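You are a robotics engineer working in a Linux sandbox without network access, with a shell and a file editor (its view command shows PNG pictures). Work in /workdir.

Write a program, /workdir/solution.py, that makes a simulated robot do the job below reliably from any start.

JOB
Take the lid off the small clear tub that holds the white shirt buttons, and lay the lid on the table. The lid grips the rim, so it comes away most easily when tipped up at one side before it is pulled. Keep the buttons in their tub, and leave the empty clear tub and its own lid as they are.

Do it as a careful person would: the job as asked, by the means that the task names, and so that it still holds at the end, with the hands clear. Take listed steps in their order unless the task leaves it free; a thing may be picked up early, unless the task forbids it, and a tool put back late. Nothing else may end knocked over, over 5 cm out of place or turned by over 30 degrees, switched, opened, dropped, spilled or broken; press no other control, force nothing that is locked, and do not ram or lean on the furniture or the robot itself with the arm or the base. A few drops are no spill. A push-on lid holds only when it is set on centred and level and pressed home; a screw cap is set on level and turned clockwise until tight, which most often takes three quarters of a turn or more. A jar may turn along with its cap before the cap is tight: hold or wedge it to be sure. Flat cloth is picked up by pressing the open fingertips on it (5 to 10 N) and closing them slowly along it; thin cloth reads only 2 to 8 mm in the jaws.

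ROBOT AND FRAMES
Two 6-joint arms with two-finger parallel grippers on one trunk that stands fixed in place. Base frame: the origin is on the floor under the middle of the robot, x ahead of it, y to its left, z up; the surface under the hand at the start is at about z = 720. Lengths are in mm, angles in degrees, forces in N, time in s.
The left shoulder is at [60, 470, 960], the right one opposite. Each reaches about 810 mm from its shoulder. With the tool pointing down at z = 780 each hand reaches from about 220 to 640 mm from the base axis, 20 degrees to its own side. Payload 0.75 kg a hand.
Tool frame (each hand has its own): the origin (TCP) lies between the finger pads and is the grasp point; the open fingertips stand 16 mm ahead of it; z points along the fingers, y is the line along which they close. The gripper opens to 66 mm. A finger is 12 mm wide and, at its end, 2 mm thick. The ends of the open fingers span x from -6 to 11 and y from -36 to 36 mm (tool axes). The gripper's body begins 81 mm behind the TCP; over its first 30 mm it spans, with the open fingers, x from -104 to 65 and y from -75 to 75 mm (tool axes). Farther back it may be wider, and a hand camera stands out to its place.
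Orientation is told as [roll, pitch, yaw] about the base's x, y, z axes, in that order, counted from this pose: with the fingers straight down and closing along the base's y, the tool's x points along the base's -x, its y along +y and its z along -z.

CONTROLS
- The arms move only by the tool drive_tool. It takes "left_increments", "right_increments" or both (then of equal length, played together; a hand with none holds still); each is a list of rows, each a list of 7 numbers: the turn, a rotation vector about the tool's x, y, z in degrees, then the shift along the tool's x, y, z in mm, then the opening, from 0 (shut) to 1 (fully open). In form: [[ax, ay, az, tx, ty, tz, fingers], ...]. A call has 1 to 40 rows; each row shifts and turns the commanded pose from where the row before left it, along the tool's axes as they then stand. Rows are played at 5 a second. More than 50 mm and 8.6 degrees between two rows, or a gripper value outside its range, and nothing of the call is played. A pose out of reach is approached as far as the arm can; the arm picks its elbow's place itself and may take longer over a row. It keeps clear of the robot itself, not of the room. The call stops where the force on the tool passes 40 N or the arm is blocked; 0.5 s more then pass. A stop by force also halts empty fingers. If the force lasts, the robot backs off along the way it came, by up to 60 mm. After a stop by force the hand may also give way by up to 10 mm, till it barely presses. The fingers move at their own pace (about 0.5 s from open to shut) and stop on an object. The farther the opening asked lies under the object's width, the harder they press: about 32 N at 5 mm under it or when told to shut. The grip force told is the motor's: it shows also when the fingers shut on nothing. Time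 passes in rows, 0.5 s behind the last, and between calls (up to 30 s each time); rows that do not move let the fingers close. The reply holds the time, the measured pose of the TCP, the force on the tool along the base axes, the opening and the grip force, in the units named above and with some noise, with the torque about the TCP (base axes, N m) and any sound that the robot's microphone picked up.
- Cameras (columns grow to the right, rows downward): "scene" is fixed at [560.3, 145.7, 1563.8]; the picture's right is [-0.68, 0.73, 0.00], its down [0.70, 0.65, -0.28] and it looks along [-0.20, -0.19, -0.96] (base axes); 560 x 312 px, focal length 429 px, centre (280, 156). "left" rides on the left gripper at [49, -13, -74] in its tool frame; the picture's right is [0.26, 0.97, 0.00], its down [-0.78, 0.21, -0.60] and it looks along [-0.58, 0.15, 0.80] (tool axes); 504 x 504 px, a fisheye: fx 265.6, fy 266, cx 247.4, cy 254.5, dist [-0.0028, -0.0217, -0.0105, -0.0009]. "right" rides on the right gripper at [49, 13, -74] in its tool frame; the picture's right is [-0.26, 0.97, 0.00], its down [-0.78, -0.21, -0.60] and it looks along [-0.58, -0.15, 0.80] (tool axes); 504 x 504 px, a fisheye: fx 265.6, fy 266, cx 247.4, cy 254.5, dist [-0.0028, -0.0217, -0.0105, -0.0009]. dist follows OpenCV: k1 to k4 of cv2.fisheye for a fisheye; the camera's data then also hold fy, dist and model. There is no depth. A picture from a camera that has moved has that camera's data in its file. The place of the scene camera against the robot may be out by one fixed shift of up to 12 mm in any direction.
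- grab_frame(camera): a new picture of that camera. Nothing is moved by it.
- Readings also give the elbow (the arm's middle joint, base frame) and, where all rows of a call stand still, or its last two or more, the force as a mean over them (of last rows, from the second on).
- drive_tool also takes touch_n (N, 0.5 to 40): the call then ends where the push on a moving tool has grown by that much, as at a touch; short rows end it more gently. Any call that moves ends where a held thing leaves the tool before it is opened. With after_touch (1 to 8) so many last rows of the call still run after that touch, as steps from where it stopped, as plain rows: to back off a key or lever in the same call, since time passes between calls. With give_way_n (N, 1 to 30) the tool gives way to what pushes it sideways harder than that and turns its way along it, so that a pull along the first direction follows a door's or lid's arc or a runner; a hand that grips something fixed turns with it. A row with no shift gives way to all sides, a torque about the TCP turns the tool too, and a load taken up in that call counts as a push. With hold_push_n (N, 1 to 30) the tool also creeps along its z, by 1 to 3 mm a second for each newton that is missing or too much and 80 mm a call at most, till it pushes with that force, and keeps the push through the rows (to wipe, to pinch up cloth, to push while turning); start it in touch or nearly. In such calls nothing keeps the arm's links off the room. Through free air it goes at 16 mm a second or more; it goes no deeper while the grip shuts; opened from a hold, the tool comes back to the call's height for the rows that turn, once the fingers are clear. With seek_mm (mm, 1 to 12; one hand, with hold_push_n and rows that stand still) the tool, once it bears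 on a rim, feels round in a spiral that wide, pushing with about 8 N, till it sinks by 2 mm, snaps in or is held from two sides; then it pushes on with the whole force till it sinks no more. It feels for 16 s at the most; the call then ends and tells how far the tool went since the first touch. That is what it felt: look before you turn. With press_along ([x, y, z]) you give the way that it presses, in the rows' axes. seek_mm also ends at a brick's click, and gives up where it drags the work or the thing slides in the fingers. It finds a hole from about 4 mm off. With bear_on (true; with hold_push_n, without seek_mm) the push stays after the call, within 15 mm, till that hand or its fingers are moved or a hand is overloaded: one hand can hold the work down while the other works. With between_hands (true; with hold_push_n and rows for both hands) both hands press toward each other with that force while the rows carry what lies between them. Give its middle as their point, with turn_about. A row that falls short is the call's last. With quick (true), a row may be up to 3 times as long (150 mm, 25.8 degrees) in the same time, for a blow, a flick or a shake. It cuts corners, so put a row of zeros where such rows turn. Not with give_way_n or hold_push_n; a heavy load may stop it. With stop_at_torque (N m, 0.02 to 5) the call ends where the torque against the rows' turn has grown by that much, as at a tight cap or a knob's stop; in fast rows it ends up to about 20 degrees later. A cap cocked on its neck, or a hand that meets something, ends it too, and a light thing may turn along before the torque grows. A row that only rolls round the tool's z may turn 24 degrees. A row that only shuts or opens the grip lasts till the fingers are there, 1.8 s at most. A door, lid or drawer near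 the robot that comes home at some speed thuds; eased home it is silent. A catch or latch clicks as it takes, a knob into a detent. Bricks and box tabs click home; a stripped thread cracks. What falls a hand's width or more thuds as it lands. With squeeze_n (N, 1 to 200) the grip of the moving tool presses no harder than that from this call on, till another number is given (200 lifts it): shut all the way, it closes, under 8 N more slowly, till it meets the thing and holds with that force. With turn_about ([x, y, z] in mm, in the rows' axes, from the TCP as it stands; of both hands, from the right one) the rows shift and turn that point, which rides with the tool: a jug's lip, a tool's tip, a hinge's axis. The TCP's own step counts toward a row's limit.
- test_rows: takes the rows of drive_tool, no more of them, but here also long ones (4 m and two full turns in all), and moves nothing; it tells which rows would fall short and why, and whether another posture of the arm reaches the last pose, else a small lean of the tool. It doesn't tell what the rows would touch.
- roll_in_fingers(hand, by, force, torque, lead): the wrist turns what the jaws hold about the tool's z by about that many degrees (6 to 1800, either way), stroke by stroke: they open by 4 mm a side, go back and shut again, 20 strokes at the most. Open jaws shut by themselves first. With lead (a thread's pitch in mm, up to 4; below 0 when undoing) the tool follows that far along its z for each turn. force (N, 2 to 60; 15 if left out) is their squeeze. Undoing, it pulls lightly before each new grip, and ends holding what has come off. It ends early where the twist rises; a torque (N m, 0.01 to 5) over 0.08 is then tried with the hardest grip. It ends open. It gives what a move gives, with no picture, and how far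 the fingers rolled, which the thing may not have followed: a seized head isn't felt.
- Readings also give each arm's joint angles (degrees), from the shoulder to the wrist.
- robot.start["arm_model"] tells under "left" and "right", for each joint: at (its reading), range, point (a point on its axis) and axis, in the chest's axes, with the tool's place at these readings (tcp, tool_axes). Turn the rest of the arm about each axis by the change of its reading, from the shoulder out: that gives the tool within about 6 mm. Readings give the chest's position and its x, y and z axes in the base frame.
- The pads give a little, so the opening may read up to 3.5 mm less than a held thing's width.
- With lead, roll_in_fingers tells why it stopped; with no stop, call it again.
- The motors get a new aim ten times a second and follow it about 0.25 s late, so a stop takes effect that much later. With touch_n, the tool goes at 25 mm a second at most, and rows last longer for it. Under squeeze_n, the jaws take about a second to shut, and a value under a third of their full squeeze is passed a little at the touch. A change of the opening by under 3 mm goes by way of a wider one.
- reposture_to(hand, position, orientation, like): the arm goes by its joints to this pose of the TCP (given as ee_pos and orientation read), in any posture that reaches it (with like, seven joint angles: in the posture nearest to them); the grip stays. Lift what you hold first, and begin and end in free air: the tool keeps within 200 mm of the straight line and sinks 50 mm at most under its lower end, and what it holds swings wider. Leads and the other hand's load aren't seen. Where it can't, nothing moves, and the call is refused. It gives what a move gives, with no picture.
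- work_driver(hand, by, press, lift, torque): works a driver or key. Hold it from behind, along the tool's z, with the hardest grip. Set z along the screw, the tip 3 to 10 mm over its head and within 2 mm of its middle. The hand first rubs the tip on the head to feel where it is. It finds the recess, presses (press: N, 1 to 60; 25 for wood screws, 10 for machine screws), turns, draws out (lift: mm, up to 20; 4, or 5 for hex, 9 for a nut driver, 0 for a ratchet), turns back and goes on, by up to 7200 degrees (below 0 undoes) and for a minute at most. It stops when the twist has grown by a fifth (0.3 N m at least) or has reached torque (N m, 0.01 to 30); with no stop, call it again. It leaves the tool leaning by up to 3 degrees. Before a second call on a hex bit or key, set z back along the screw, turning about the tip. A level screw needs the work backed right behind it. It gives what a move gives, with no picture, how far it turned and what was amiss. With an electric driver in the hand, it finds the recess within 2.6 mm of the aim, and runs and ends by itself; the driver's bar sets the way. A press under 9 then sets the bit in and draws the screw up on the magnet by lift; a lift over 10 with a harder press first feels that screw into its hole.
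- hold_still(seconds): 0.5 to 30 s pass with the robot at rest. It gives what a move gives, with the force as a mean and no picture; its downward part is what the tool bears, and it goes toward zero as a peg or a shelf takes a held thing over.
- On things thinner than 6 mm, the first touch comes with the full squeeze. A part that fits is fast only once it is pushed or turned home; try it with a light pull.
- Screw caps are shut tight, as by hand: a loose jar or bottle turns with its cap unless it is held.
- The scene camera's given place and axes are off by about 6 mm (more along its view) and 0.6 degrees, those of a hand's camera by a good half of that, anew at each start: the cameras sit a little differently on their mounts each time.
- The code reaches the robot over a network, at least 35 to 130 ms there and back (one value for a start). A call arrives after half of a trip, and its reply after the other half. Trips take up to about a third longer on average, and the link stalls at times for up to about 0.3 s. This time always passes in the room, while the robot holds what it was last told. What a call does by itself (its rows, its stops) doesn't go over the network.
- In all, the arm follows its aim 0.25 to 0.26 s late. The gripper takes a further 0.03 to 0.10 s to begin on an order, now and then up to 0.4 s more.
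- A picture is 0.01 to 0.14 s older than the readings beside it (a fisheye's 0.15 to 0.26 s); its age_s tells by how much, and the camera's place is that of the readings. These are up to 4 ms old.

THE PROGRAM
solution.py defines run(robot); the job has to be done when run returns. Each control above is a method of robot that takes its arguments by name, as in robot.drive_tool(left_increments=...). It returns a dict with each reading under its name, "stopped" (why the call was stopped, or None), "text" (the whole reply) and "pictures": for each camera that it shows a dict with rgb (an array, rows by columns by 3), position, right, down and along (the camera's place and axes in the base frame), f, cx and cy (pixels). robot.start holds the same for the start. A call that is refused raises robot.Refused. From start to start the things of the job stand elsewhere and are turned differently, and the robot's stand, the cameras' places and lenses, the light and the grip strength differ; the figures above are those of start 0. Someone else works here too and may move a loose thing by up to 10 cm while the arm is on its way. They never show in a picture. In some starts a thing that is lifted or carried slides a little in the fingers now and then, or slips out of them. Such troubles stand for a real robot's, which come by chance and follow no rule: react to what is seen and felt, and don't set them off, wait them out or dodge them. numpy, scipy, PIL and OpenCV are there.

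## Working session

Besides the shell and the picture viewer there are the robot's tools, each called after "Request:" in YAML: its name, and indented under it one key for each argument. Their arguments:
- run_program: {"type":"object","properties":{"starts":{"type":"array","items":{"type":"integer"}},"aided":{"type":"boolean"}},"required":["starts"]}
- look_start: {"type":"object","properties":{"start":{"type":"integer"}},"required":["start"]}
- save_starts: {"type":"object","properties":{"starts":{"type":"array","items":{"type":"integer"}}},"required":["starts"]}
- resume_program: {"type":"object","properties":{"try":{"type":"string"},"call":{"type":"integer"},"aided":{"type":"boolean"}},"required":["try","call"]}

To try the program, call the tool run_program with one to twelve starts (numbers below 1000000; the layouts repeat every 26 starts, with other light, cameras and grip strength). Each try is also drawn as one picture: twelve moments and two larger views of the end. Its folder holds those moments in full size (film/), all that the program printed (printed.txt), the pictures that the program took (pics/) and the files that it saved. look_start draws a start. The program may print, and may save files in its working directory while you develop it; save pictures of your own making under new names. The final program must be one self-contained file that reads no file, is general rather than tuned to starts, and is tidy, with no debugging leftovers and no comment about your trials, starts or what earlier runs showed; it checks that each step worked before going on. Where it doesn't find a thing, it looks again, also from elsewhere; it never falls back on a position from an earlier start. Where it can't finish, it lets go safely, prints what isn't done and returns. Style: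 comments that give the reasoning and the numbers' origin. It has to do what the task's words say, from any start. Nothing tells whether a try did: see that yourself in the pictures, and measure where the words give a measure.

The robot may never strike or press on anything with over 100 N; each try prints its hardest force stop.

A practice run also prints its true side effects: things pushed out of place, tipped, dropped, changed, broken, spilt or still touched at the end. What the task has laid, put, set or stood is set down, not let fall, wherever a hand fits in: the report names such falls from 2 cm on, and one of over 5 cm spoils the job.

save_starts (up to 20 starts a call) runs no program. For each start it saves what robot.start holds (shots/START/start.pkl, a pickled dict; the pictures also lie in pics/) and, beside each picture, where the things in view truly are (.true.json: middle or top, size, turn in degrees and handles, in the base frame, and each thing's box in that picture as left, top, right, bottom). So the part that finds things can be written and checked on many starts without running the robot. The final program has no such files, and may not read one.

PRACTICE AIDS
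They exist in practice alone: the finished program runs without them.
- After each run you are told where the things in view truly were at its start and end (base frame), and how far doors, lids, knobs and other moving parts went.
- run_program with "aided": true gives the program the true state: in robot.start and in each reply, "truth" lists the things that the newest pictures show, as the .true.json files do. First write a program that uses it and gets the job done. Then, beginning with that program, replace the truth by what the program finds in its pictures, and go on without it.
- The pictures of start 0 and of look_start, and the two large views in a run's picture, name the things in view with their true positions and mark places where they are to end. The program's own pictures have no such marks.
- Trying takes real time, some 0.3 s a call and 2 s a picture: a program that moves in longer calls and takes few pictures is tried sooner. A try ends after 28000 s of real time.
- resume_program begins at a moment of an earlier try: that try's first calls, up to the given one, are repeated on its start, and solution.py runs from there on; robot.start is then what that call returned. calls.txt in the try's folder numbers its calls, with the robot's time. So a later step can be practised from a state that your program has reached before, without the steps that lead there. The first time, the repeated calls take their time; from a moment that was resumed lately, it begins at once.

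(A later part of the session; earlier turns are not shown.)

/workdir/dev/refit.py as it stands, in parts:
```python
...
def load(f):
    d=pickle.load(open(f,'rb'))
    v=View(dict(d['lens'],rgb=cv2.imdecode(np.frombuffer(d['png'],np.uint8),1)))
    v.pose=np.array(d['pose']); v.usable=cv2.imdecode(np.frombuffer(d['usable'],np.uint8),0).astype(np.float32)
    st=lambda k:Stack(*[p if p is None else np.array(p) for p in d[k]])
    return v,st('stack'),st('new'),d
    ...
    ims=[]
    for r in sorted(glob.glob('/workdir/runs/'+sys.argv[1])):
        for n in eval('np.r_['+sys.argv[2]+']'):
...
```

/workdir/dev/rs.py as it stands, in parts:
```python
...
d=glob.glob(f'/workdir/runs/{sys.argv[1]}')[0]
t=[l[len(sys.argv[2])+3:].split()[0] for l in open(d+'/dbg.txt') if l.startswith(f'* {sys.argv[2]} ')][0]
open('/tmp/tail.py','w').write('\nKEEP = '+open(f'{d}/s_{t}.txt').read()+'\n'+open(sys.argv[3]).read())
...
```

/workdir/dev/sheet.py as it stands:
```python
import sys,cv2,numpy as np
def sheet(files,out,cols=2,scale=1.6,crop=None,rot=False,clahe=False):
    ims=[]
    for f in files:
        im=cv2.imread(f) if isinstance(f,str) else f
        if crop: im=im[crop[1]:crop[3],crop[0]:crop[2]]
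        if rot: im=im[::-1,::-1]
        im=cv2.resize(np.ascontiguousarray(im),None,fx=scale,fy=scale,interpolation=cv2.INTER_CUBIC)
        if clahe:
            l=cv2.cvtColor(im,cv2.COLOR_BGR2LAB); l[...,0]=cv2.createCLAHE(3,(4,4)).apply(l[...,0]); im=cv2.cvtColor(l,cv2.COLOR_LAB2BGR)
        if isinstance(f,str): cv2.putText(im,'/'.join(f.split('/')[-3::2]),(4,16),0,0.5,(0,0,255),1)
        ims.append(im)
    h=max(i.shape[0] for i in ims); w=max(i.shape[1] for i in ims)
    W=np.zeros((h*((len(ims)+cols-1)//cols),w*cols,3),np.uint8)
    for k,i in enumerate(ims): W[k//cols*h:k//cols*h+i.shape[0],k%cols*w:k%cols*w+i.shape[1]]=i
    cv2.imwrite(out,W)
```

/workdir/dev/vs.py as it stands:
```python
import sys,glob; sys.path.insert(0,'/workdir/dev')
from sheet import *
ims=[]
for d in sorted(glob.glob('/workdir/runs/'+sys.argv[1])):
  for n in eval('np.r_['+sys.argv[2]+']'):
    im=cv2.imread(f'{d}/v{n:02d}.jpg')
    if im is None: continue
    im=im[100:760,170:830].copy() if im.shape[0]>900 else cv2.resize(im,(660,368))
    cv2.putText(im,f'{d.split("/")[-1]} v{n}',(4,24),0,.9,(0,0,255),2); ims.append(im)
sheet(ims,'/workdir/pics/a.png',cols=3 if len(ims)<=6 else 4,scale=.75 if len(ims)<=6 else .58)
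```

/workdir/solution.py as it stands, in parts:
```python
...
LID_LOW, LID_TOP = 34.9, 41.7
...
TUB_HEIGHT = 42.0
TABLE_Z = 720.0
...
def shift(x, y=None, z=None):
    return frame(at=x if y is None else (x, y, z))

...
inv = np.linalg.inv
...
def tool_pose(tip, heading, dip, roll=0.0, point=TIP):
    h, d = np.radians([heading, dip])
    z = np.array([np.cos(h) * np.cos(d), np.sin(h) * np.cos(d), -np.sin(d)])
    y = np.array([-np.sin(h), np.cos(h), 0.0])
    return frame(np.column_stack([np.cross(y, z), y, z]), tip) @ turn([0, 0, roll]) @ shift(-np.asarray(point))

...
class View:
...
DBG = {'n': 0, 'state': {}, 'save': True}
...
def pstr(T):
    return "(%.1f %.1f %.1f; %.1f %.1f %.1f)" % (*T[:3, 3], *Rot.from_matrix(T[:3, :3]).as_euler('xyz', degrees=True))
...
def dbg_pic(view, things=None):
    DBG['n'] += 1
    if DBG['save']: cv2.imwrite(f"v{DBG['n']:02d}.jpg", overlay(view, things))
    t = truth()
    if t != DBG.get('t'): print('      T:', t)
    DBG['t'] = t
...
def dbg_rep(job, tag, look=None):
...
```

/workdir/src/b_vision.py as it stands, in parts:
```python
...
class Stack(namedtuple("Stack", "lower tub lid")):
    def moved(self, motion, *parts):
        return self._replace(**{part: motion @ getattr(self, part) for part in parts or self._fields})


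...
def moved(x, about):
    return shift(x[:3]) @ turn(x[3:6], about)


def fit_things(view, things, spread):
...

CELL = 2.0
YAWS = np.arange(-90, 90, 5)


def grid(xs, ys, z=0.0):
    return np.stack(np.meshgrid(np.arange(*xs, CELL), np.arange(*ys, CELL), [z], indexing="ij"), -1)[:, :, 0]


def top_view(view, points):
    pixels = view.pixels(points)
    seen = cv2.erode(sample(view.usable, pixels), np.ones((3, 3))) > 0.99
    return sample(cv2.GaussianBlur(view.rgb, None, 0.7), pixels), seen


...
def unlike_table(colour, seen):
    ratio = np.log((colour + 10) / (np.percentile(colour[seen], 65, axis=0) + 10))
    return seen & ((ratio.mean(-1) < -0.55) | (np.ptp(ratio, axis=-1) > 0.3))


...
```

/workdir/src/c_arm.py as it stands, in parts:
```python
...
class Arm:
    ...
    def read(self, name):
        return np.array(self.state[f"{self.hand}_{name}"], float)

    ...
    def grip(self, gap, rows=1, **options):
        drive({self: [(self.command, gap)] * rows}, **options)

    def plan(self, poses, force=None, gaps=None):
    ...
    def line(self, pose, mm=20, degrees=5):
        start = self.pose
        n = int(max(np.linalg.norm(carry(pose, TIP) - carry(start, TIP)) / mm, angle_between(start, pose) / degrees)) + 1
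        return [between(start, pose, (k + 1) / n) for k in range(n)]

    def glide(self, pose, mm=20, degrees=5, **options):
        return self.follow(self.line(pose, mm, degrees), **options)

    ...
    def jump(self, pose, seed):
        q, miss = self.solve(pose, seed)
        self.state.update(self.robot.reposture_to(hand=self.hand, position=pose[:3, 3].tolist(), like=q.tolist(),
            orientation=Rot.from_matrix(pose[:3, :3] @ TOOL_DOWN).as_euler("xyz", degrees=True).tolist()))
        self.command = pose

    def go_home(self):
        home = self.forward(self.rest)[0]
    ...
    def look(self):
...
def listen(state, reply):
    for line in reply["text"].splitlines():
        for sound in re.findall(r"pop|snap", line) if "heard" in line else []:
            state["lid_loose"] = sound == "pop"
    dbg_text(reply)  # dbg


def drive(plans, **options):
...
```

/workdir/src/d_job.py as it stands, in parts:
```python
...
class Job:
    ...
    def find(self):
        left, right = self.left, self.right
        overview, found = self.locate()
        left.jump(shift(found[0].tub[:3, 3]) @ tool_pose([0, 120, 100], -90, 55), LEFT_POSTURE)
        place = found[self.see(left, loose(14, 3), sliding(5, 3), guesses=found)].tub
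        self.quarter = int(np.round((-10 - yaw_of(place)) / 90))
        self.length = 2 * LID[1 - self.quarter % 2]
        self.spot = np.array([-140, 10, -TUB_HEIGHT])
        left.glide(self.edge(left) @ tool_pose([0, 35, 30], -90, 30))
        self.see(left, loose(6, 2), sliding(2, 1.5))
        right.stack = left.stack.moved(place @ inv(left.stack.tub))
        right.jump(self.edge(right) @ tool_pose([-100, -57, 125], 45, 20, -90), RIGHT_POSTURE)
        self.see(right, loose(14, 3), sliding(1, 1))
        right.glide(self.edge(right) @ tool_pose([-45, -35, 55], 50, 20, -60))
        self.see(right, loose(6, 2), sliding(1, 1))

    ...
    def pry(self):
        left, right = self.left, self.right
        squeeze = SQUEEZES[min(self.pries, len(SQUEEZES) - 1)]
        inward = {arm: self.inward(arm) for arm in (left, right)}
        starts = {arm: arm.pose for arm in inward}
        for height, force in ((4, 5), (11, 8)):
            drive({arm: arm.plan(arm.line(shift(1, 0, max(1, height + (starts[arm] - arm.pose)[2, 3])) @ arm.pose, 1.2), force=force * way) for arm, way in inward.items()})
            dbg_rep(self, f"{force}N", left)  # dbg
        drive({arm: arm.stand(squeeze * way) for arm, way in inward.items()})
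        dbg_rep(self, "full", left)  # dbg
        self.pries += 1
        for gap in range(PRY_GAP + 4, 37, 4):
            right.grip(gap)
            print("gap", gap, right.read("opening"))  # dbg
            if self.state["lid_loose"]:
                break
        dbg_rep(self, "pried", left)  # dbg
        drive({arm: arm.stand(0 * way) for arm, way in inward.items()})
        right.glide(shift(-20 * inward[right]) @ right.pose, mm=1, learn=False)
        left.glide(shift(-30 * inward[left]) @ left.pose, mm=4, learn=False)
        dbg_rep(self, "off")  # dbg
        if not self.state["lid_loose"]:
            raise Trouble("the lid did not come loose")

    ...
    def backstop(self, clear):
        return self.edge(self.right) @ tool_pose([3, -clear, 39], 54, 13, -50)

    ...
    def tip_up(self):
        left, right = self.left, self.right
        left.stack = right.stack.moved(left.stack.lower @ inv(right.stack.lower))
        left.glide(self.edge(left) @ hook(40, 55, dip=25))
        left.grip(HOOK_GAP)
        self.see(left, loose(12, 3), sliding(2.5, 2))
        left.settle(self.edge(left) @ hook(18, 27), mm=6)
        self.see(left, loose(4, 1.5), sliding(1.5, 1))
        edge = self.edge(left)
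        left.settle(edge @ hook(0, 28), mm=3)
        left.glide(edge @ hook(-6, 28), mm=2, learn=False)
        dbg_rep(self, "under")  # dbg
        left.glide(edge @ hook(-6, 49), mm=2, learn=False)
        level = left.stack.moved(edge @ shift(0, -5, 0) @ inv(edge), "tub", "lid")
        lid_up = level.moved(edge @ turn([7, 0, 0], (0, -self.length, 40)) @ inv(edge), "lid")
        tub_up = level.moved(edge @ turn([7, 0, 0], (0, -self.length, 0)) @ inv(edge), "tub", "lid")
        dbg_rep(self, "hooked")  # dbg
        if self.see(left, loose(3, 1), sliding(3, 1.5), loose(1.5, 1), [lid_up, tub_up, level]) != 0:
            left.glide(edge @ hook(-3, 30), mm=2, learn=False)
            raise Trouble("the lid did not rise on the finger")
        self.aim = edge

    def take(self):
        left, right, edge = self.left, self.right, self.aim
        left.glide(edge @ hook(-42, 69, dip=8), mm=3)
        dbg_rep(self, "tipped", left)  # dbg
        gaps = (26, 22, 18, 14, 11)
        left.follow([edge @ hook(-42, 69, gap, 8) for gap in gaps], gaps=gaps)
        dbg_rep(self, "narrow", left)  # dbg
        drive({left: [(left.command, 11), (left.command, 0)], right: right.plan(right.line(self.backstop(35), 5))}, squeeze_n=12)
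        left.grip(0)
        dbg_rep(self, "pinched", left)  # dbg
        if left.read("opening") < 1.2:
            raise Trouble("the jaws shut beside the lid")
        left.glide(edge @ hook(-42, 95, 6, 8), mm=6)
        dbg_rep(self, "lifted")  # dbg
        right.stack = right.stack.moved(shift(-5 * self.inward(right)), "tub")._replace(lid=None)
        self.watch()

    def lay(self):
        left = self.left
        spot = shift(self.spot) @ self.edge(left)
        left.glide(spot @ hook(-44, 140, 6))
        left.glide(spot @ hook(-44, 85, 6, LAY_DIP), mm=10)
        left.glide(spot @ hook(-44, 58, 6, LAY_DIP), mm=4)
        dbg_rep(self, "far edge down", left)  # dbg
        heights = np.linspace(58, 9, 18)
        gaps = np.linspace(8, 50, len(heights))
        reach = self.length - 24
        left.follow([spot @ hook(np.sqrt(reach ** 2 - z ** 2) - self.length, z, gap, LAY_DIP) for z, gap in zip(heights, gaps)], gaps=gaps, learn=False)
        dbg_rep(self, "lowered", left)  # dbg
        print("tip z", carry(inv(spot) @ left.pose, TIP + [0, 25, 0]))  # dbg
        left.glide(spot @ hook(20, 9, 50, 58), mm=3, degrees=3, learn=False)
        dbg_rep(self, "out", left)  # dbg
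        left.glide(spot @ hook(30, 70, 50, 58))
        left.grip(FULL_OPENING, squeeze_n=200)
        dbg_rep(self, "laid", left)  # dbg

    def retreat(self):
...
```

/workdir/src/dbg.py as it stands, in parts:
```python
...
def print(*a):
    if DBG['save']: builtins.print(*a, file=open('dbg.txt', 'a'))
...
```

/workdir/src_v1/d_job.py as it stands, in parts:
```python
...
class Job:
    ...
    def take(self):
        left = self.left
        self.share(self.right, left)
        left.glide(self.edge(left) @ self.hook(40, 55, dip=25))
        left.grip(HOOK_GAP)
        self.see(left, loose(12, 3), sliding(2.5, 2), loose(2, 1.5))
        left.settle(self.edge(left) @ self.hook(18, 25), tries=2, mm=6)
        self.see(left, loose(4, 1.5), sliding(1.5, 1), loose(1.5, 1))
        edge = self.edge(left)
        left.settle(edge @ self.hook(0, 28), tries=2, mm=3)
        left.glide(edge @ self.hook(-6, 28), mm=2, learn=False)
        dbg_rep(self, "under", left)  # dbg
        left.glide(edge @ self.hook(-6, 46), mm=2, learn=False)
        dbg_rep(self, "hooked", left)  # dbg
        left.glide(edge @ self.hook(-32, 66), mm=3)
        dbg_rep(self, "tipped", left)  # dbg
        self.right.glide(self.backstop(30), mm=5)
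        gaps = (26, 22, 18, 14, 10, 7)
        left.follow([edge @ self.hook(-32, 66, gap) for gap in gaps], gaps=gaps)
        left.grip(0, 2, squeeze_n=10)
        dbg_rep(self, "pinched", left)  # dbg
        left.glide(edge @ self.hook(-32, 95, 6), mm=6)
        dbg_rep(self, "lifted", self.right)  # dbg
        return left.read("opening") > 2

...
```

Request:
run_program:
  starts: [1,4,8,10]
  aided: true

```text
start 1: the program ran to its end; ended at 194 s after 107 calls; force stops 0; side effects: none; picture: runs/025_start1/film.png
truly, at the start (base frame, mm): shirt button tub middle [560.0, 79.0, 782.0], turned 0.0 degrees; white table top [570.0, 165.0, 720.0], turned -90.0 degrees; shirt button tub lid middle [560.0, 79.0, 801.0], turned 0.0 degrees; 11 mm shirt button middle [547.0, 83.0, 766.0], turned -8.0 degrees; 11 mm shirt button middle [560.0, 77.0, 766.0], turned 58.0 degrees; 11 mm shirt button middle [576.0, 94.0, 766.0], turned 82.0 degrees; 15 mm domed button middle [485.0, 411.0, 727.0], turned -26.0 degrees; 12.5 mm flower button middle [505.0, 403.0, 730.0], turned 52.0 degrees; 15 mm flower button middle [495.0, 410.0, 726.0], turned 81.0 degrees; 15 mm domed button middle [499.0, 413.0, 729.0], turned 84.0 degrees; 11 mm shirt button middle [572.0, 61.0, 766.0], turned 41.0 degrees; 12.5 mm button middle [512.0, 405.0, 726.0], turned 176.0 degrees; 12.5 mm button middle [508.0, 415.0, 730.0], turned -53.0 degrees; 10 mm button middle [526.0, 405.0, 731.0], turned -140.0 degrees; 15 mm button middle [498.0, 424.0, 730.0], turned 48.0 degrees; 10 mm button middle [486.0, 430.0, 728.0], turned -159.0 degrees
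truly, at the end (base frame, mm): shirt button tub middle [555.0, 67.0, 782.0], turned 0.0 degrees; white table top [570.0, 165.0, 720.0], turned -90.0 degrees; shirt button tub lid middle [555.0, 67.0, 802.0], turned 2.0 degrees; 11 mm shirt button middle [543.0, 84.0, 766.0], turned -5.0 degrees; 11 mm shirt button middle [543.0, 70.0, 766.0], turned -7.0 degrees; 11 mm shirt button middle [557.0, 84.0, 766.0], turned 50.0 degrees; 11 mm shirt button middle [540.0, 51.0, 766.0], turned -3.0 degrees; 11 mm shirt button middle [556.0, 65.0, 766.0], turned 58.0 degrees; 11 mm shirt button middle [571.0, 80.0, 766.0], turned 82.0 degrees; 15 mm domed button middle [485.0, 411.0, 727.0], turned -26.0 degrees; 12.5 mm flower button middle [505.0, 403.0, 730.0], turned 52.0 degrees; 15 mm flower button middle [495.0, 410.0, 726.0], turned 81.0 degrees; 11 mm shirt button middle [553.0, 52.0, 766.0], turned 75.0 degrees; 15 mm domed button middle [499.0, 413.0, 729.0], turned 84.0 degrees; 11 mm shirt button middle [569.0, 67.0, 766.0], turned 41.0 degrees; 12.5 mm button middle [512.0, 405.0, 726.0], turned 176.0 degrees
truly, parts that move: scale tare button slides from 0 (shut) to 2 (open) mm: -0 at the start, -0 to -0 on the way, -0 at the end

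start 4: the program ran to its end; ended at 140 s after 85 calls; force stops 0; side effects: none; picture: runs/025_start4/film.png
truly, at the start (base frame, mm): shirt button tub middle [560.0, 79.0, 782.0], turned 0.0 degrees; white table top [570.0, 165.0, 720.0], turned -90.0 degrees; scale middle [425.0, -260.0, 729.0], turned -87.0 degrees; 12.5 mm flower button middle [506.0, 403.0, 730.0], turned 52.0 degrees; 15 mm domed button middle [486.0, 411.0, 727.0], turned -26.0 degrees; 15 mm domed button middle [499.0, 412.0, 729.0], turned 84.0 degrees; 12.5 mm button middle [508.0, 415.0, 730.0], turned -54.0 degrees; 12.5 mm domed button middle [540.0, 405.0, 734.0], turned -161.0 degrees; 15 mm button middle [498.0, 424.0, 730.0], turned 48.0 degrees; 12.5 mm button middle [520.0, 416.0, 728.0], turned -97.0 degrees; 10 mm button middle [486.0, 430.0, 728.0], turned -159.0 degrees; 15 mm flower button middle [515.0, 426.0, 730.0], turned 102.0 degrees; 15 mm domed button middle [547.0, 408.0, 732.0], turned 43.0 degrees; 15 mm flower button middle [531.0, 423.0, 731.0], turned -61.0 degrees; 15 mm flower button middle [561.0, 402.0, 732.0], turned -62.0 degrees; mixed button tub middle [543.0, 433.0, 745.0], turned -93.0 degrees
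truly, at the end (base frame, mm): shirt button tub middle [557.0, 74.0, 782.0], turned -2.0 degrees; white table top [570.0, 165.0, 720.0], turned -90.0 degrees; scale middle [425.0, -260.0, 729.0], turned -87.0 degrees; 15 mm domed button middle [486.0, 411.0, 727.0], turned -26.0 degrees; 15 mm domed button middle [499.0, 412.0, 729.0], turned 84.0 degrees; 15 mm button middle [498.0, 424.0, 730.0], turned 48.0 degrees; mixed button tub middle [543.0, 433.0, 745.0], turned -93.0 degrees; 15 mm flower button middle [519.0, 437.0, 733.0], turned -81.0 degrees; scale tare button middle [342.0, -319.0, 739.0], slid to -0.0 (shut 0.0, open 2.0); 12.5 mm button middle [510.0, 457.0, 729.0], turned -85.0 degrees; 15 mm button middle [542.0, 452.0, 732.0], turned -117.0 degrees; mixed button tub lid middle [547.0, 437.0, 723.0], turned -93.0 degrees; 15 mm button middle [532.0, 464.0, 730.0], turned 103.0 degrees; 11 mm shirt button middle [541.0, 58.0, 766.0], turned -5.0 degrees; 11 mm shirt button middle [546.0, 92.0, 766.0], turned -7.0 degrees; 11 mm shirt button middle [559.0, 91.0, 766.0], turned 49.0 degrees
truly, parts that move: scale tare button slides from 0 (shut) to 2 (open) mm: -0 at the start, -0 to -0 on the way, -0 at the end

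start 8: the program ran to its end; ended at 230 s after 130 calls; force stops 0; side effects: none; picture: runs/025_start8/film.png
truly, at the start (base frame, mm): shirt button tub middle [560.0, 79.0, 782.0], turned 0.0 degrees; white table top [570.0, 165.0, 720.0], turned -90.0 degrees; shirt button tub lid middle [560.0, 79.0, 801.0], turned 0.0 degrees; 11 mm shirt button middle [562.0, 97.0, 766.0], turned 50.0 degrees; 11 mm shirt button middle [557.0, 64.0, 766.0], turned 74.0 degrees; sorting tub lid middle [590.0, 80.0, 758.0], turned -90.0 degrees; scale middle [427.0, -260.0, 729.0], turned -87.0 degrees; sorting tub middle [590.0, 80.0, 740.0], turned -90.0 degrees; 15 mm domed button middle [485.0, 411.0, 727.0], turned -26.0 degrees; 12.5 mm flower button middle [505.0, 403.0, 730.0], turned 52.0 degrees; 15 mm flower button middle [495.0, 410.0, 726.0], turned 81.0 degrees; 15 mm domed button middle [499.0, 413.0, 729.0], turned 84.0 degrees; 12.5 mm button middle [512.0, 405.0, 726.0], turned 176.0 degrees; 12.5 mm button middle [508.0, 415.0, 730.0], turned -53.0 degrees; 10 mm button middle [526.0, 405.0, 731.0], turned -140.0 degrees; 15 mm button middle [498.0, 424.0, 730.0], turned 48.0 degrees
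truly, at the end (base frame, mm): shirt button tub middle [564.0, 66.0, 782.0], turned -4.0 degrees; white table top [570.0, 165.0, 720.0], turned -90.0 degrees; shirt button tub lid middle [423.0, 98.0, 723.0], turned -5.0 degrees; 11 mm shirt button middle [553.0, 84.0, 766.0], turned -9.0 degrees; 11 mm shirt button middle [551.0, 69.0, 766.0], turned -11.0 degrees; 11 mm shirt button middle [567.0, 83.0, 766.0], turned 46.0 degrees; 11 mm shirt button middle [550.0, 49.0, 766.0], turned -7.0 degrees; 11 mm shirt button middle [568.0, 62.0, 766.0], turned 54.0 degrees; 11 mm shirt button middle [582.0, 79.0, 766.0], turned 78.0 degrees; 11 mm shirt button middle [563.0, 49.0, 766.0], turned 71.0 degrees; 11 mm shirt button middle [579.0, 64.0, 766.0], turned 36.0 degrees; sorting tub lid middle [590.0, 80.0, 758.0], turned -90.0 degrees; 11 mm shirt button middle [578.0, 46.0, 766.0], turned 36.0 degrees; scale middle [427.0, -260.0, 729.0], turned -87.0 degrees; 15 mm domed button middle [485.0, 411.0, 727.0], turned -26.0 degrees; 12.5 mm flower button middle [505.0, 403.0, 730.0], turned 52.0 degrees
truly, parts that move: scale tare button slides from 0 (shut) to 2 (open) mm: -0 at the start, -0 to -0 on the way, -0 at the end

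start 10: the program ran to its end; ended at 137 s after 86 calls; force stops 0; side effects: none; picture: runs/025_start10/film.png
truly, at the start (base frame, mm): shirt button tub middle [560.0, 79.0, 782.0], turned 0.0 degrees; white table top [570.0, 165.0, 720.0], turned -90.0 degrees; shirt button tub lid middle [560.0, 79.0, 801.0], turned 0.0 degrees; 15 mm domed button middle [486.0, 411.0, 727.0], turned -26.0 degrees; 12.5 mm flower button middle [506.0, 403.0, 730.0], turned 52.0 degrees; 11 mm shirt button middle [562.0, 97.0, 766.0], turned 50.0 degrees; 15 mm flower button middle [496.0, 410.0, 726.0], turned 81.0 degrees; 15 mm domed button middle [499.0, 412.0, 729.0], turned 84.0 degrees; 12.5 mm button middle [508.0, 415.0, 730.0], turned -54.0 degrees; 10 mm button middle [526.0, 405.0, 731.0], turned -140.0 degrees; 15 mm button middle [498.0, 424.0, 730.0], turned 48.0 degrees; 10 mm button middle [486.0, 430.0, 728.0], turned -159.0 degrees; 11 mm shirt button middle [560.0, 77.0, 766.0], turned 58.0 degrees; 12.5 mm domed button middle [540.0, 405.0, 734.0], turned -161.0 degrees; 12.5 mm button middle [535.0, 403.0, 729.0], turned 42.0 degrees; 12.5 mm button middle [524.0, 407.0, 726.0], turned 144.0 degrees
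truly, at the end (base frame, mm): shirt button tub middle [558.0, 71.0, 782.0], turned 2.0 degrees; white table top [570.0, 165.0, 720.0], turned -90.0 degrees; shirt button tub lid middle [424.0, 95.0, 723.0], turned 3.0 degrees; 11 mm shirt button middle [545.0, 89.0, 766.0], turned -4.0 degrees; 15 mm domed button middle [486.0, 411.0, 727.0], turned -26.0 degrees; 12.5 mm flower button middle [506.0, 403.0, 730.0], turned 52.0 degrees; 15 mm flower button middle [496.0, 410.0, 726.0], turned 81.0 degrees; 15 mm domed button middle [499.0, 412.0, 729.0], turned 84.0 degrees; 11 mm shirt button middle [559.0, 88.0, 766.0], turned 52.0 degrees; 12.5 mm button middle [512.0, 404.0, 726.0], turned 176.0 degrees; 12.5 mm button middle [508.0, 415.0, 730.0], turned -54.0 degrees; 11 mm shirt button middle [545.0, 73.0, 766.0], turned -6.0 degrees; 10 mm button middle [526.0, 405.0, 731.0], turned -140.0 degrees; 15 mm button middle [498.0, 424.0, 730.0], turned 48.0 degrees; 10 mm button middle [486.0, 430.0, 728.0], turned -159.0 degrees; scale tare button middle [487.0, -211.0, 739.0], slid to -0.0 (shut 0.0, open 2.0)
truly, parts that move: scale tare button slides from 0 (shut) to 2 (open) mm: -0 at the start, -0 to -0 on the way, -0 at the end
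```

```bash
cd /workdir && cat > dev/sm.py <<'E'
"""compact summary: sm.py GLOB [tags regex]"""
import sys,glob,re
pat=sys.argv[2] if len(sys.argv)>2 else '.'
for d in sorted(glob.glob('/workdir/runs/'+sys.argv[1])):
    print('==',d.split('/')[-1]); qs=[]; L=open(d+'/dbg.txt').read().split('\n')
    for i,l in enumerate(L):
        if l.startswith('fit'): qs.append(l.split()[1][3:])
        elif l.startswith('* '):
            tag=l[2:].split(' L ')[0].rsplit(' ',1)[0]
            if tag in('touch','blocked','hooked','lifted'): qs.append('|')
            if not re.search(pat,tag): continue
            g=[[float(x) for x in m.split()] for m in re.findall(r'\[([^\]]*)\]',l)]
            t=L[i+1].strip() if 'T:' in L[i+1] else ''
            t=re.sub(r' \| S \d[^|]*\|',' |',t)
            op=re.findall(r'g (\S+)',l)
            print(f"{tag:8s} L {g[0][0]:.0f} {g[0][1]:.1f} {g[0][2]:.1f} F{g[1][1]:.0f} g{op[0]} R {g[2][0]:.0f} {g[2][1]:.1f} {g[2][2]:.1f} F{g[3][1]:.0f} g{op[1]}",t[3:])
        elif 'TROUBLE' in l or 'STOP' in l or ('>>' in l and 'pop' not in l) or l.startswith('!'): print(l[:160]); qs.append('!')
    print('q',' '.join(qs))
E
python3 dev/sm.py '025*' 'touch|N|full|pried|blocked|tipped|narrow|pinched|far|out'
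```

```text
== 025_start1
touch    L 17 53.4 15.0 F1 g34.1 R -4 -54.2 14.0 F12 g8.3 tub 561 80 782 y1 t0 | lid 561 80 800 y1 t0 | S lid 590 80 758 y-90 t0
5N       L 17 51.1 19.3 F5 g34.1 R -6 -53.2 15.3 F2 g8.3 tub 559 79 784 y0 t1 | lid 559 78 803 y0 t1 | S lid 590 80 758 y-90 t0
8N       L 18 50.7 26.6 F6 g34.1 R -4 -52.1 25.2 F3 g8.1 tub 560 79 793 y0 t0 | lid 560 79 812 y0 t0 | S lid 590 80 758 y-90 t0
full     L 17 50.7 27.0 F7 g34.1 R -5 -49.9 30.8 F-13 g7.8 tub 559 81 796 y0 t3 | lid 559 82 814 y0 t3 | S lid 590 80 758 y-90 t0
pried    L 16 51.0 26.9 F8 g34.3 R -9 -48.5 24.6 F-12 g27.6 tub 557 81 794 y-1 t2 | lid 557 82 814 y0 t2 | S lid 590 80 758 y-90 t0
blocked  L 14 82.9 25.7 F-2 g34.1 R -4 -67.0 36.3 F-6 g12.2 
TROUBLE the lid did not rise on the finger
blocked  L 44 95.2 40.5 F-0 g66.0 R -3 -67.8 37.9 F-2 g11.7 
TROUBLE the lid did not rise on the finger
q 39 26 48 30 36 45 31 27 | 35 35 | 48 42 | 39 45 35 ! 41 20 47 30 37 35 36 | 49 45 | 42 45 35 !
== 025_start10
touch    L 18 53.8 18.9 F-4 g34.0 R -5 -52.4 17.1 F-13 g8.5 tub 561 78 782 y0 t0 | lid 561 78 801 y0 t0 | S lid 590 80 758 y-90 t0
5N       L 16 50.7 23.4 F2 g34.0 R -6 -51.3 21.0 F7 g8.2 tub 559 77 785 y0 t1 | lid 559 77 804 y0 t1 | S lid 590 80 758 y-90 t0
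8N       L 17 48.9 32.6 F6 g34.2 R -6 -50.0 26.7 F6 g8.2 tub 559 77 793 y0 t2 | lid 559 76 812 y0 t2 | S lid 590 80 758 y-90 t0
full     L 17 48.8 34.0 F12 g34.2 R -7 -48.2 30.0 F-11 g8.0 tub 559 78 795 y0 t1 | lid 559 77 814 y0 t1 | S lid 590 80 758 y-90 t0
pried    L 16 48.6 34.3 F12 g34.5 R -9 -48.4 27.5 F-9 g16.0 tub 558 78 794 y-1 t3 | lid 558 77 814 y0 t2 | S lid 590 80 758 y-90 t0
blocked  L 16 80.3 38.2 F-2 g34.0 R -2 -67.8 36.4 F-4 g12.0 
tipped   L 1 20.7 67.0 F7 g30.0 R -2 -67.0 38.8 F1 g12.0 tub 558 71 782 y2 t0 | lid 557 63 816 y4 t19 | S lid 590 80 758 y-90 t0
narrow   L 5 19.5 70.1 F4 g11.0 R -1 -67.0 39.0 F0 g11.8 tub 558 71 782 y2 t0 | lid 559 62 818 y2 t21 | S lid 590 80 758 y-90 t0
pinched  L 5 19.1 73.4 F4 g2.0 R -3 -89.3 37.0 F11 g12.0 tub 558 71 782 y2 t0 | lid 560 60 825 y1 t14 | S lid 590 80 758 y-90 t0
far edge down L -137 31.5 35.4 F5 g2.0 R -63 -101.0 41.3 F5 g66.0 tub 558 71 782 y2 t0 | lid 423 70 763 y4 t36 | S lid 590 80 758 y-90 t0
out      L -137 96.3 -15.1 F2 g50.2 R -64 -100.8 42.1 F4 g66.0 tub 558 71 782 y2 t0 | lid 424 95 723 y3 t0 | S lid 590 80 758 y-90 t0
q 40 23 45 34 36 39 31 26 | 36 35 | 41 42 | 41 30 40 | 34
== 025_start4
touch    L 15 52.1 15.2 F-1 g34.0 R -3 -53.4 17.1 F-12 g7.8 
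5N       L 14 48.9 18.0 F2 g34.0 R -6 -50.8 17.9 F9 g7.8 tub 560 77 784 y0 t2 | lid 560 77 802 y0 t2 | S lid 590 80 758 y-90 t0
8N       L 13 47.2 23.5 F1 g34.0 R -7 -49.0 26.8 F5 g7.4 tub 559 78 791 y0 t0 | lid 559 78 810 y0 t0 | S lid 590 80 758 y-90 t0
full     L 12 47.3 23.8 F13 g34.0 R -8 -47.0 29.0 F-12 g7.4 tub 558 79 792 y0 t2 | lid 558 79 811 y0 t2 | S lid 590 80 758 y-90 t0
pried    L 11 47.7 23.6 F13 g34.0 R -11 -46.1 26.1 F-10 g15.9 tub 556 79 791 y-1 t0 | lid 556 79 811 y-1 t1 | S lid 590 80 758 y-90 t0
blocked  L 10 78.4 27.7 F-3 g34.0 R -4 -67.2 37.3 F4 g12.6 
tipped   L 8 20.9 70.0 F7 g30.0 R -5 -67.2 38.4 F1 g12.6 tub 556 72 782 y-1 t0 | lid 557 59 818 y-3 t23 | S lid 590 80 758 y-90 t0
narrow   L 10 20.4 71.3 F4 g11.1 R -5 -67.2 38.6 F1 g12.6 tub 556 72 782 y-1 t0 | lid 558 57 819 y-4 t25 | S lid 590 80 758 y-90 t0
    >> heard: snap
pinched  L 12 22.1 72.5 F3 g3.0 R -5 -88.4 37.4 F9 g12.6 tub 557 74 782 y-2 t0 | lid 559 56 821 y-4 t19 | S lid 590 80 758 y-90 t0
far edge down L -134 33.3 14.8 F6 g3.0 R -62 -106.5 37.4 F5 g65.5 tub 557 74 782 y-2 t0 | lid 408 71 760 y-6 t39 | S lid 590 80 758 y-90 t0
out      L -131 98.5 -33.8 F1 g49.6 R -62 -106.1 39.2 F4 g65.5 tub 557 74 782 y-2 t0 | lid 413 96 723 y-5 t0 | S lid 590 80 758 y-90 t0
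q 39 19 47 37 37 39 34 37 | 33 38 | 44 46 | 43 41 36 ! | 35
== 025_start8
touch    L 17 52.6 17.1 F-2 g33.9 R -3 -53.7 17.0 F-10 g7.2 tub 562 79 782 y-1 t0 | lid 562 79 800 y-1 t0 | S lid 590 80 758 y-90 t0
5N       L 17 50.0 20.7 F3 g34.2 R -3 -53.1 23.5 F10 g6.9 tub 561 77 785 y-2 t1 | lid 561 77 804 y-2 t1 | S lid 590 80 758 y-90 t0
8N       L 17 48.5 28.9 F1 g34.2 R -4 -51.5 29.9 F7 g6.9 tub 561 77 792 y-2 t1 | lid 562 77 810 y-2 t1 | S lid 590 80 758 y-90 t0
full     L 16 47.8 29.6 F10 g34.2 R -4 -50.2 31.8 F-17 g6.6 tub 561 78 793 y-2 t1 | lid 561 78 812 y-2 t1 | S lid 590 80 758 y-90 t0
pried    L 16 47.7 29.7 F11 g34.2 R -5 -50.0 30.7 F-11 g11.4 tub 560 78 793 y-2 t1 | lid 561 78 812 y-2 t1 | S lid 590 80 758 y-90 t0
    >> heard: snap
TROUBLE the lid did not come loose
touch    L 18 53.4 15.5 F-2 g33.9 R -2 -53.4 18.3 F-12 g6.9 tub 563 74 782 y-2 t0 | lid 563 75 800 y-1 t0 | S lid 590 80 758 y-90 t0
5N       L 19 51.1 21.8 F1 g34.2 R -3 -50.9 22.0 F5 g6.9 tub 563 75 786 y-3 t2 | lid 563 75 805 y-2 t2 | S lid 590 80 758 y-90 t0
8N       L 18 48.9 29.6 F6 g34.2 R -1 -49.7 32.0 F5 g6.6 tub 564 74 794 y-2 t0 | lid 565 75 813 y-1 t0 | S lid 590 80 758 y-90 t0
full     L 19 48.2 31.2 F15 g34.2 R -1 -49.0 33.3 F-18 g6.6 tub 564 74 796 y-2 t1 | lid 565 75 815 y-1 t1 | S lid 590 80 758 y-90 t0
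pried    L 18 48.1 31.6 F14 g34.2 R -3 -47.5 32.1 F-20 g15.6 tub 564 75 796 y-2 t1 | lid 564 75 817 y0 t2 | S lid 590 80 758 y-90 t0
blocked  L 21 79.9 38.1 F-2 g33.9 R -5 -68.9 34.7 F0 g12.3 
tipped   L 10 15.4 66.4 F8 g30.0 R -4 -67.7 37.5 F0 g12.3 tub 564 66 782 y-4 t0 | lid 566 61 819 y-7 t20 | S lid 590 80 758 y-90 t0
narrow   L 10 14.3 67.0 F2 g11.4 R -4 -67.6 37.6 F0 g12.3 tub 564 66 782 y-4 t0 | lid 566 61 819 y-7 t21 | S lid 590 80 758 y-90 t0
pinched  L 10 14.4 69.4 F2 g1.8 R -3 -88.0 37.6 F12 g12.3 tub 564 66 782 y-4 t0 | lid 566 59 825 y-8 t12 | S lid 590 80 758 y-90 t0
far edge down L -134 23.5 10.3 F7 g1.8 R -59 -99.9 42.5 F6 g66.0 tub 564 66 782 y-4 t0 | lid 418 73 765 y-9 t33 | S lid 590 80 758 y-90 t0
out      L -131 86.5 -36.0 F1 g49.5 R -59 -99.9 44.0 F6 g66.0 tub 564 66 782 y-4 t0 | lid 423 98 723 y-5 t0 | S lid 590 80 758 y-90 t0
q 38 17 50 36 38 44 33 37 | ! ! 38 19 47 30 36 41 39 38 | 37 38 | 43 33 | 38 35 36 | 33
```

```bash
cd /workdir; W=170 dev/pp '025_start4' 'hooked' 'lifted'; python3 dev/vs.py '025_start4' '18,21:24'
```

```text
== 025_start4
* hooked 89.0 L [ 4.2 51.7 49.8 4.3 45.2 79.1] F [ 16. -4. -11.] g 30.0 0.1 R [ -4.6 -67.1 38.4 3.3 -70.2 47.8] F [ 2. 2. -2.] g 12.6 0.0
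fit18 q0.43 (575.0 76.1 783.0; -5.1 1.9 2.7) in lo (8.1 -33.2 42.0; 0.0 0.0 89.3) lid (0.1 0.6 47.3; 8.5 0.3 -1.0)
 T: tub 556 72 782 y-1 t0 | lid 557 72 808 y-1 t8 | S 590 80 740 y-90 t0 | S lid 590 80 758 y-90 t0
fit19 q0.41 (574.9 78.8 789.2; 2.8 1.5 3.5) in lo (5.4 -33.3 48.9; 7.0 -0.0 89.9) lid (0.7 2.5 40.3; 0.5 0.4 -1.6)
fit20 q0.36 (574.9 75.4 782.1; -3.9 1.2 2.3) in lo (8.2 -33.3 42.0; 0.0 0.0 89.0) lid (0.8 0.1 41.1; 0.2 0.5 -1.8)
* tipped 95.0 L [ 7.6 20.9 70. 7.5 16.1 99.6] F [-17. 7. 7.] g 30.0 0.0 R [ -4.7 -67.2 38.4 3.1 -70.2 47.8] F [ 1. 1. -1.] g 12.6 0.1
 T: tub 556 72 782 y-1 t0 | lid 557 59 818 y-3 t23 | S 590 80 740 y-90 t0 | S lid 590 80 758 y-90 t0
* narrow 97.0 L [10.3 20.4 71.3 10.2 18.7 82.3] F [-16. 4. 8.] g 11.1 0.1 R [ -4.6 -67.2 38.6 3.2 -70.2 48. ] F [ 2. 1. -1.] g 12.6 0.1
 T: tub 556 72 782 y-1 t0 | lid 558 57 819 y-4 t25 | S 590 80 740 y-90 t0 | S lid 590 80 758 y-90 t0
 >> heard: snap
* pinched 99.8 L [11.7 22.1 72.5 11.7 21.7 75.5] F [-8. 3. 5.] g 3.0 13.3 R [ -5.4 -88.4 37.4 2.5 -91.4 46.8] F [ 11. 9. -11.] g 12.6 0.0
 T: tub 557 74 782 y-2 t0 | lid 559 56 821 y-4 t19 | S 590 80 740 y-90 t0 | S lid 590 80 758 y-90 t0
* lifted 101.8 L [ 5.9 19.5 99.3 5.9 19. 102.2] F [ 21. -5. -12.] g 3.0 13.4 R [ -5.2 -88.5 37.8 2.7 -91.4 47.2] F [ 9. 8. -11.] g 12.6 0.0
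```

View /workdir/pics/a.png

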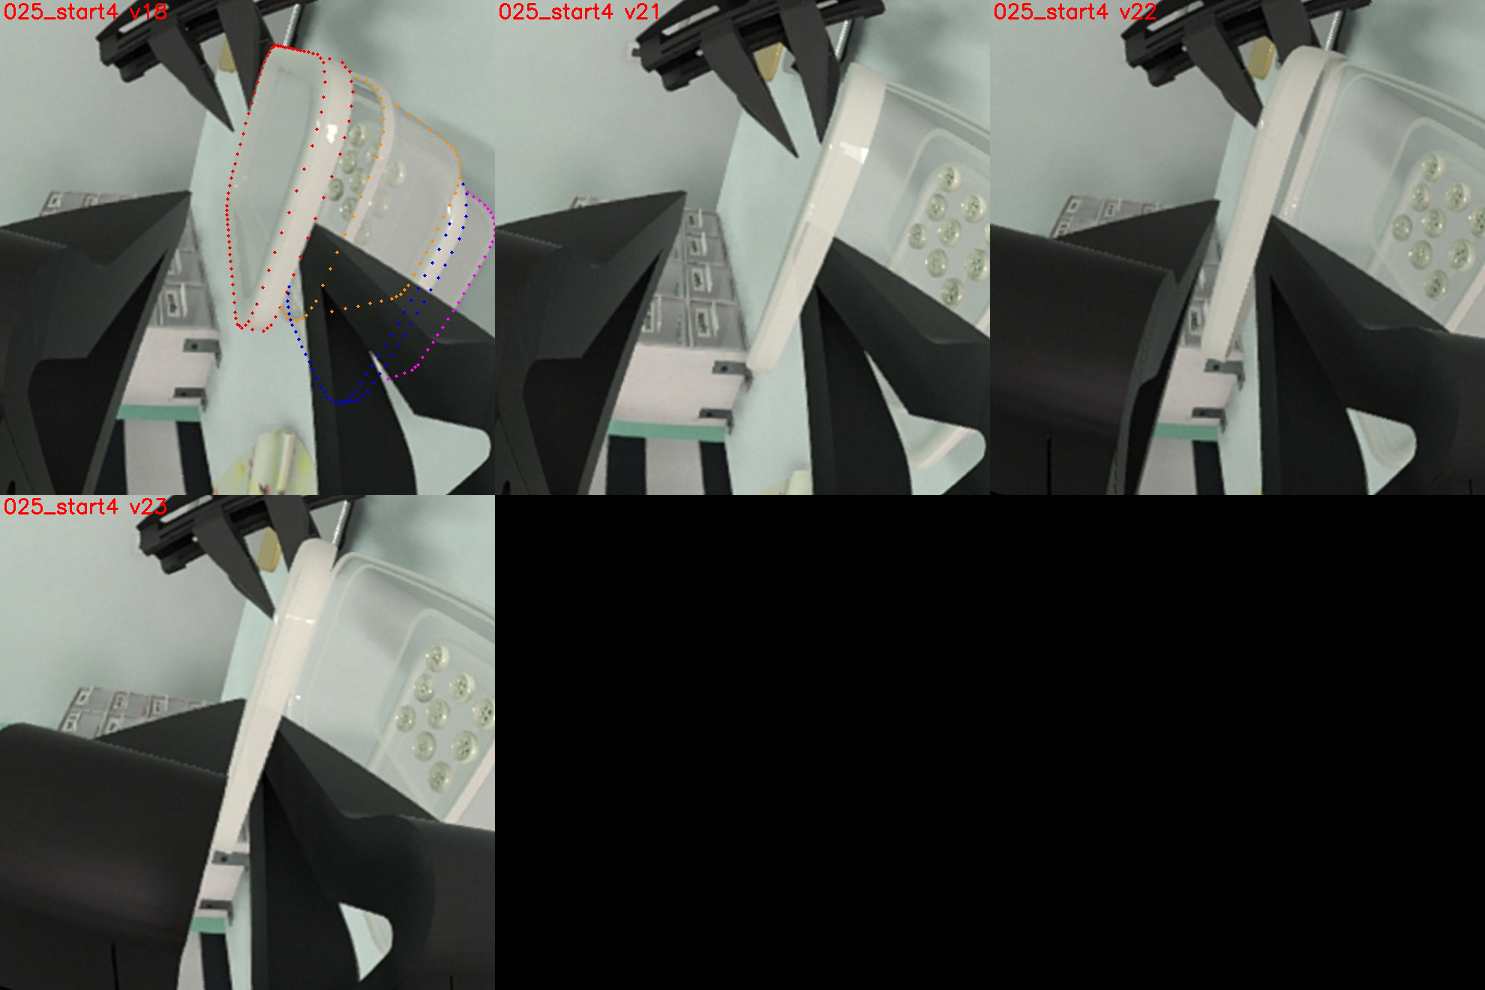

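```bash
cd /workdir && python3 - <<'E'
s=open('/workdir/src/d_job.py').read()
def rep(a,b):
    global s
    assert a in s, a
    s=s.replace(a,b)
rep("tool_pose([3, -clear, 39], 54, 13, -50)","tool_pose([3, -clear, 36], 54, 13, -50)")
rep('''            if self.state["lid_loose"]:
                break
''','''            if self.state["lid_loose"]:
                right.grip(max(gap, 24))
                break
''')
a=s.index('        level = left.stack.moved('); b=s.index('        self.aim = edge')
s=s[:a]+'''        dbg_rep(self, "hooked", left)  # dbg
'''+s[b:]
rep('''        drive({left: [(left.command, 11), (left.command, 0)], right: right.plan(right.line(self.backstop(35), 5))}, squeeze_n=12)
        left.grip(0)
''','''        right.glide(shift(0, 0, 10) @ self.backstop(30), mm=5)
        left.grip(0, rows=2, squeeze_n=12)
''')
rep('''        self.spot = np.array([-140, 10, -TUB_HEIGHT])
''','''        self.spot = free_spot(overview, place)
''')
rep('''        dbg_rep(self, "laid", left)  # dbg
''','''        dbg_rep(self, "laid")  # dbg
        lid = shift(self.spot + [0, 8, -LID_LOW]) @ left.stack.tub
        view = left.look()
        match, lid = fit_lid(view, lid)
        print("! laid", round(match, 2), pstr(inv(spot) @ lid @ shift(0, 0, LID_LOW)))  # dbg
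''')
open('/workdir/src/d_job.py','w').write(s)
s=open('/workdir/src/b_vision.py').read()
rep('''

CELL = 2.0''','''

def fit_lid(view, lid):
    def posed(x):
        return lid @ moved(x, (0, 0, LID_TOP))
    quality, x = fit_things(view, lambda x: [("lid", posed(x))], [12, 12, 3, 1.5, 1.5, 6])
    dbg_pic(view, [("lid", posed(x))])  # dbg
    return quality, posed(x)


CELL = 2.0''')
s+='''

def free_spot(view, tub):
    points = grid((-270, 0), (-130, 200))
    colour, seen = top_view(view, points + [*tub[:2, 3], TABLE_Z])
    taken = unlike_table(colour, seen) | ~seen
    for y in (10, 50, 90):
        for x in (-140, -170, -200):
            area = (np.abs(points[..., :2] - [x, y + 10]) < [55, 80]).all(-1)
            print("spot", x, y, taken[area].mean().round(3))  # dbg
            if taken[area].mean() < 0.05:
                return np.array([x, y, -TUB_HEIGHT])
    return None
'''
open('/workdir/src/b_vision.py','w').write(s)
s=open('/workdir/src/c_arm.py').read()
rep('''degrees=True).tolist()))
        self.command = pose
''','''degrees=True).tolist()))
        listen(self.state, self.state)
        self.command = pose
''')
open('/workdir/src/c_arm.py','w').write(s)
E
./mk.sh; cat > /tmp/fs.py <<'E'
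import sys,pickle,json,glob,builtins; sys.path.insert(0,'/workdir')
import solution as S
from solution import *
print=builtins.print
S.DBG['save']=False
out=[];ims=[]
for n in range(40):
    st=pickle.load(open(f'shots/{n}/start.pkl','rb'))
    T={}
    for f in glob.glob(f'shots/{n}/pics/*true.json'):
        d=json.load(open(f))
        for t in (d if isinstance(d,list) else d.get('things',d)): T[t['name']]=t
    c=T['shirt button tub']['centre'] if 'shirt button tub' in T else T['shirt button tub lid']['centre']
    v=View(st['pictures']['scene'])
    points = grid((-270, 0), (-330, 200))
    colour, seen = top_view(v, points + [*c[:2], TABLE_Z])
    taken = unlike_table(colour, seen) | ~seen
    area = (np.abs(points[..., :2] - [-140, 20]) < [55, 80]).all(-1)
    out.append(round(float(taken[area].mean()),3))
    im=colour[...,::-1].copy(); im[taken]=im[taken]*.5+[0,0,120]; im[area&~cv2.erode(area.astype(np.uint8),np.ones((3,3))).astype(bool)]=(255,0,0); ims.append(im.astype(np.uint8))
print(out)
cv2.imwrite('pics/a.png',np.vstack([np.hstack(ims[i:i+4]) for i in range(0,20,4)]))
E
python3 /tmp/fs.py
```

```text
[0.0, 0.0, 0.0, 0.0, 0.0, 0.0, 0.0, 0.0, 0.0, 0.0, 0.008, 0.0, 0.0, 0.0, 0.0, 0.0, 0.0, 0.0, 0.0, 0.0, 0.0, 0.0, 0.0, 0.0, 0.0, 0.059, 0.0, 0.0, 0.0, 0.0, 0.0, 0.0, 0.0, 0.0, 0.0, 0.0, 0.0, 0.0, 0.0, 0.0]
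```

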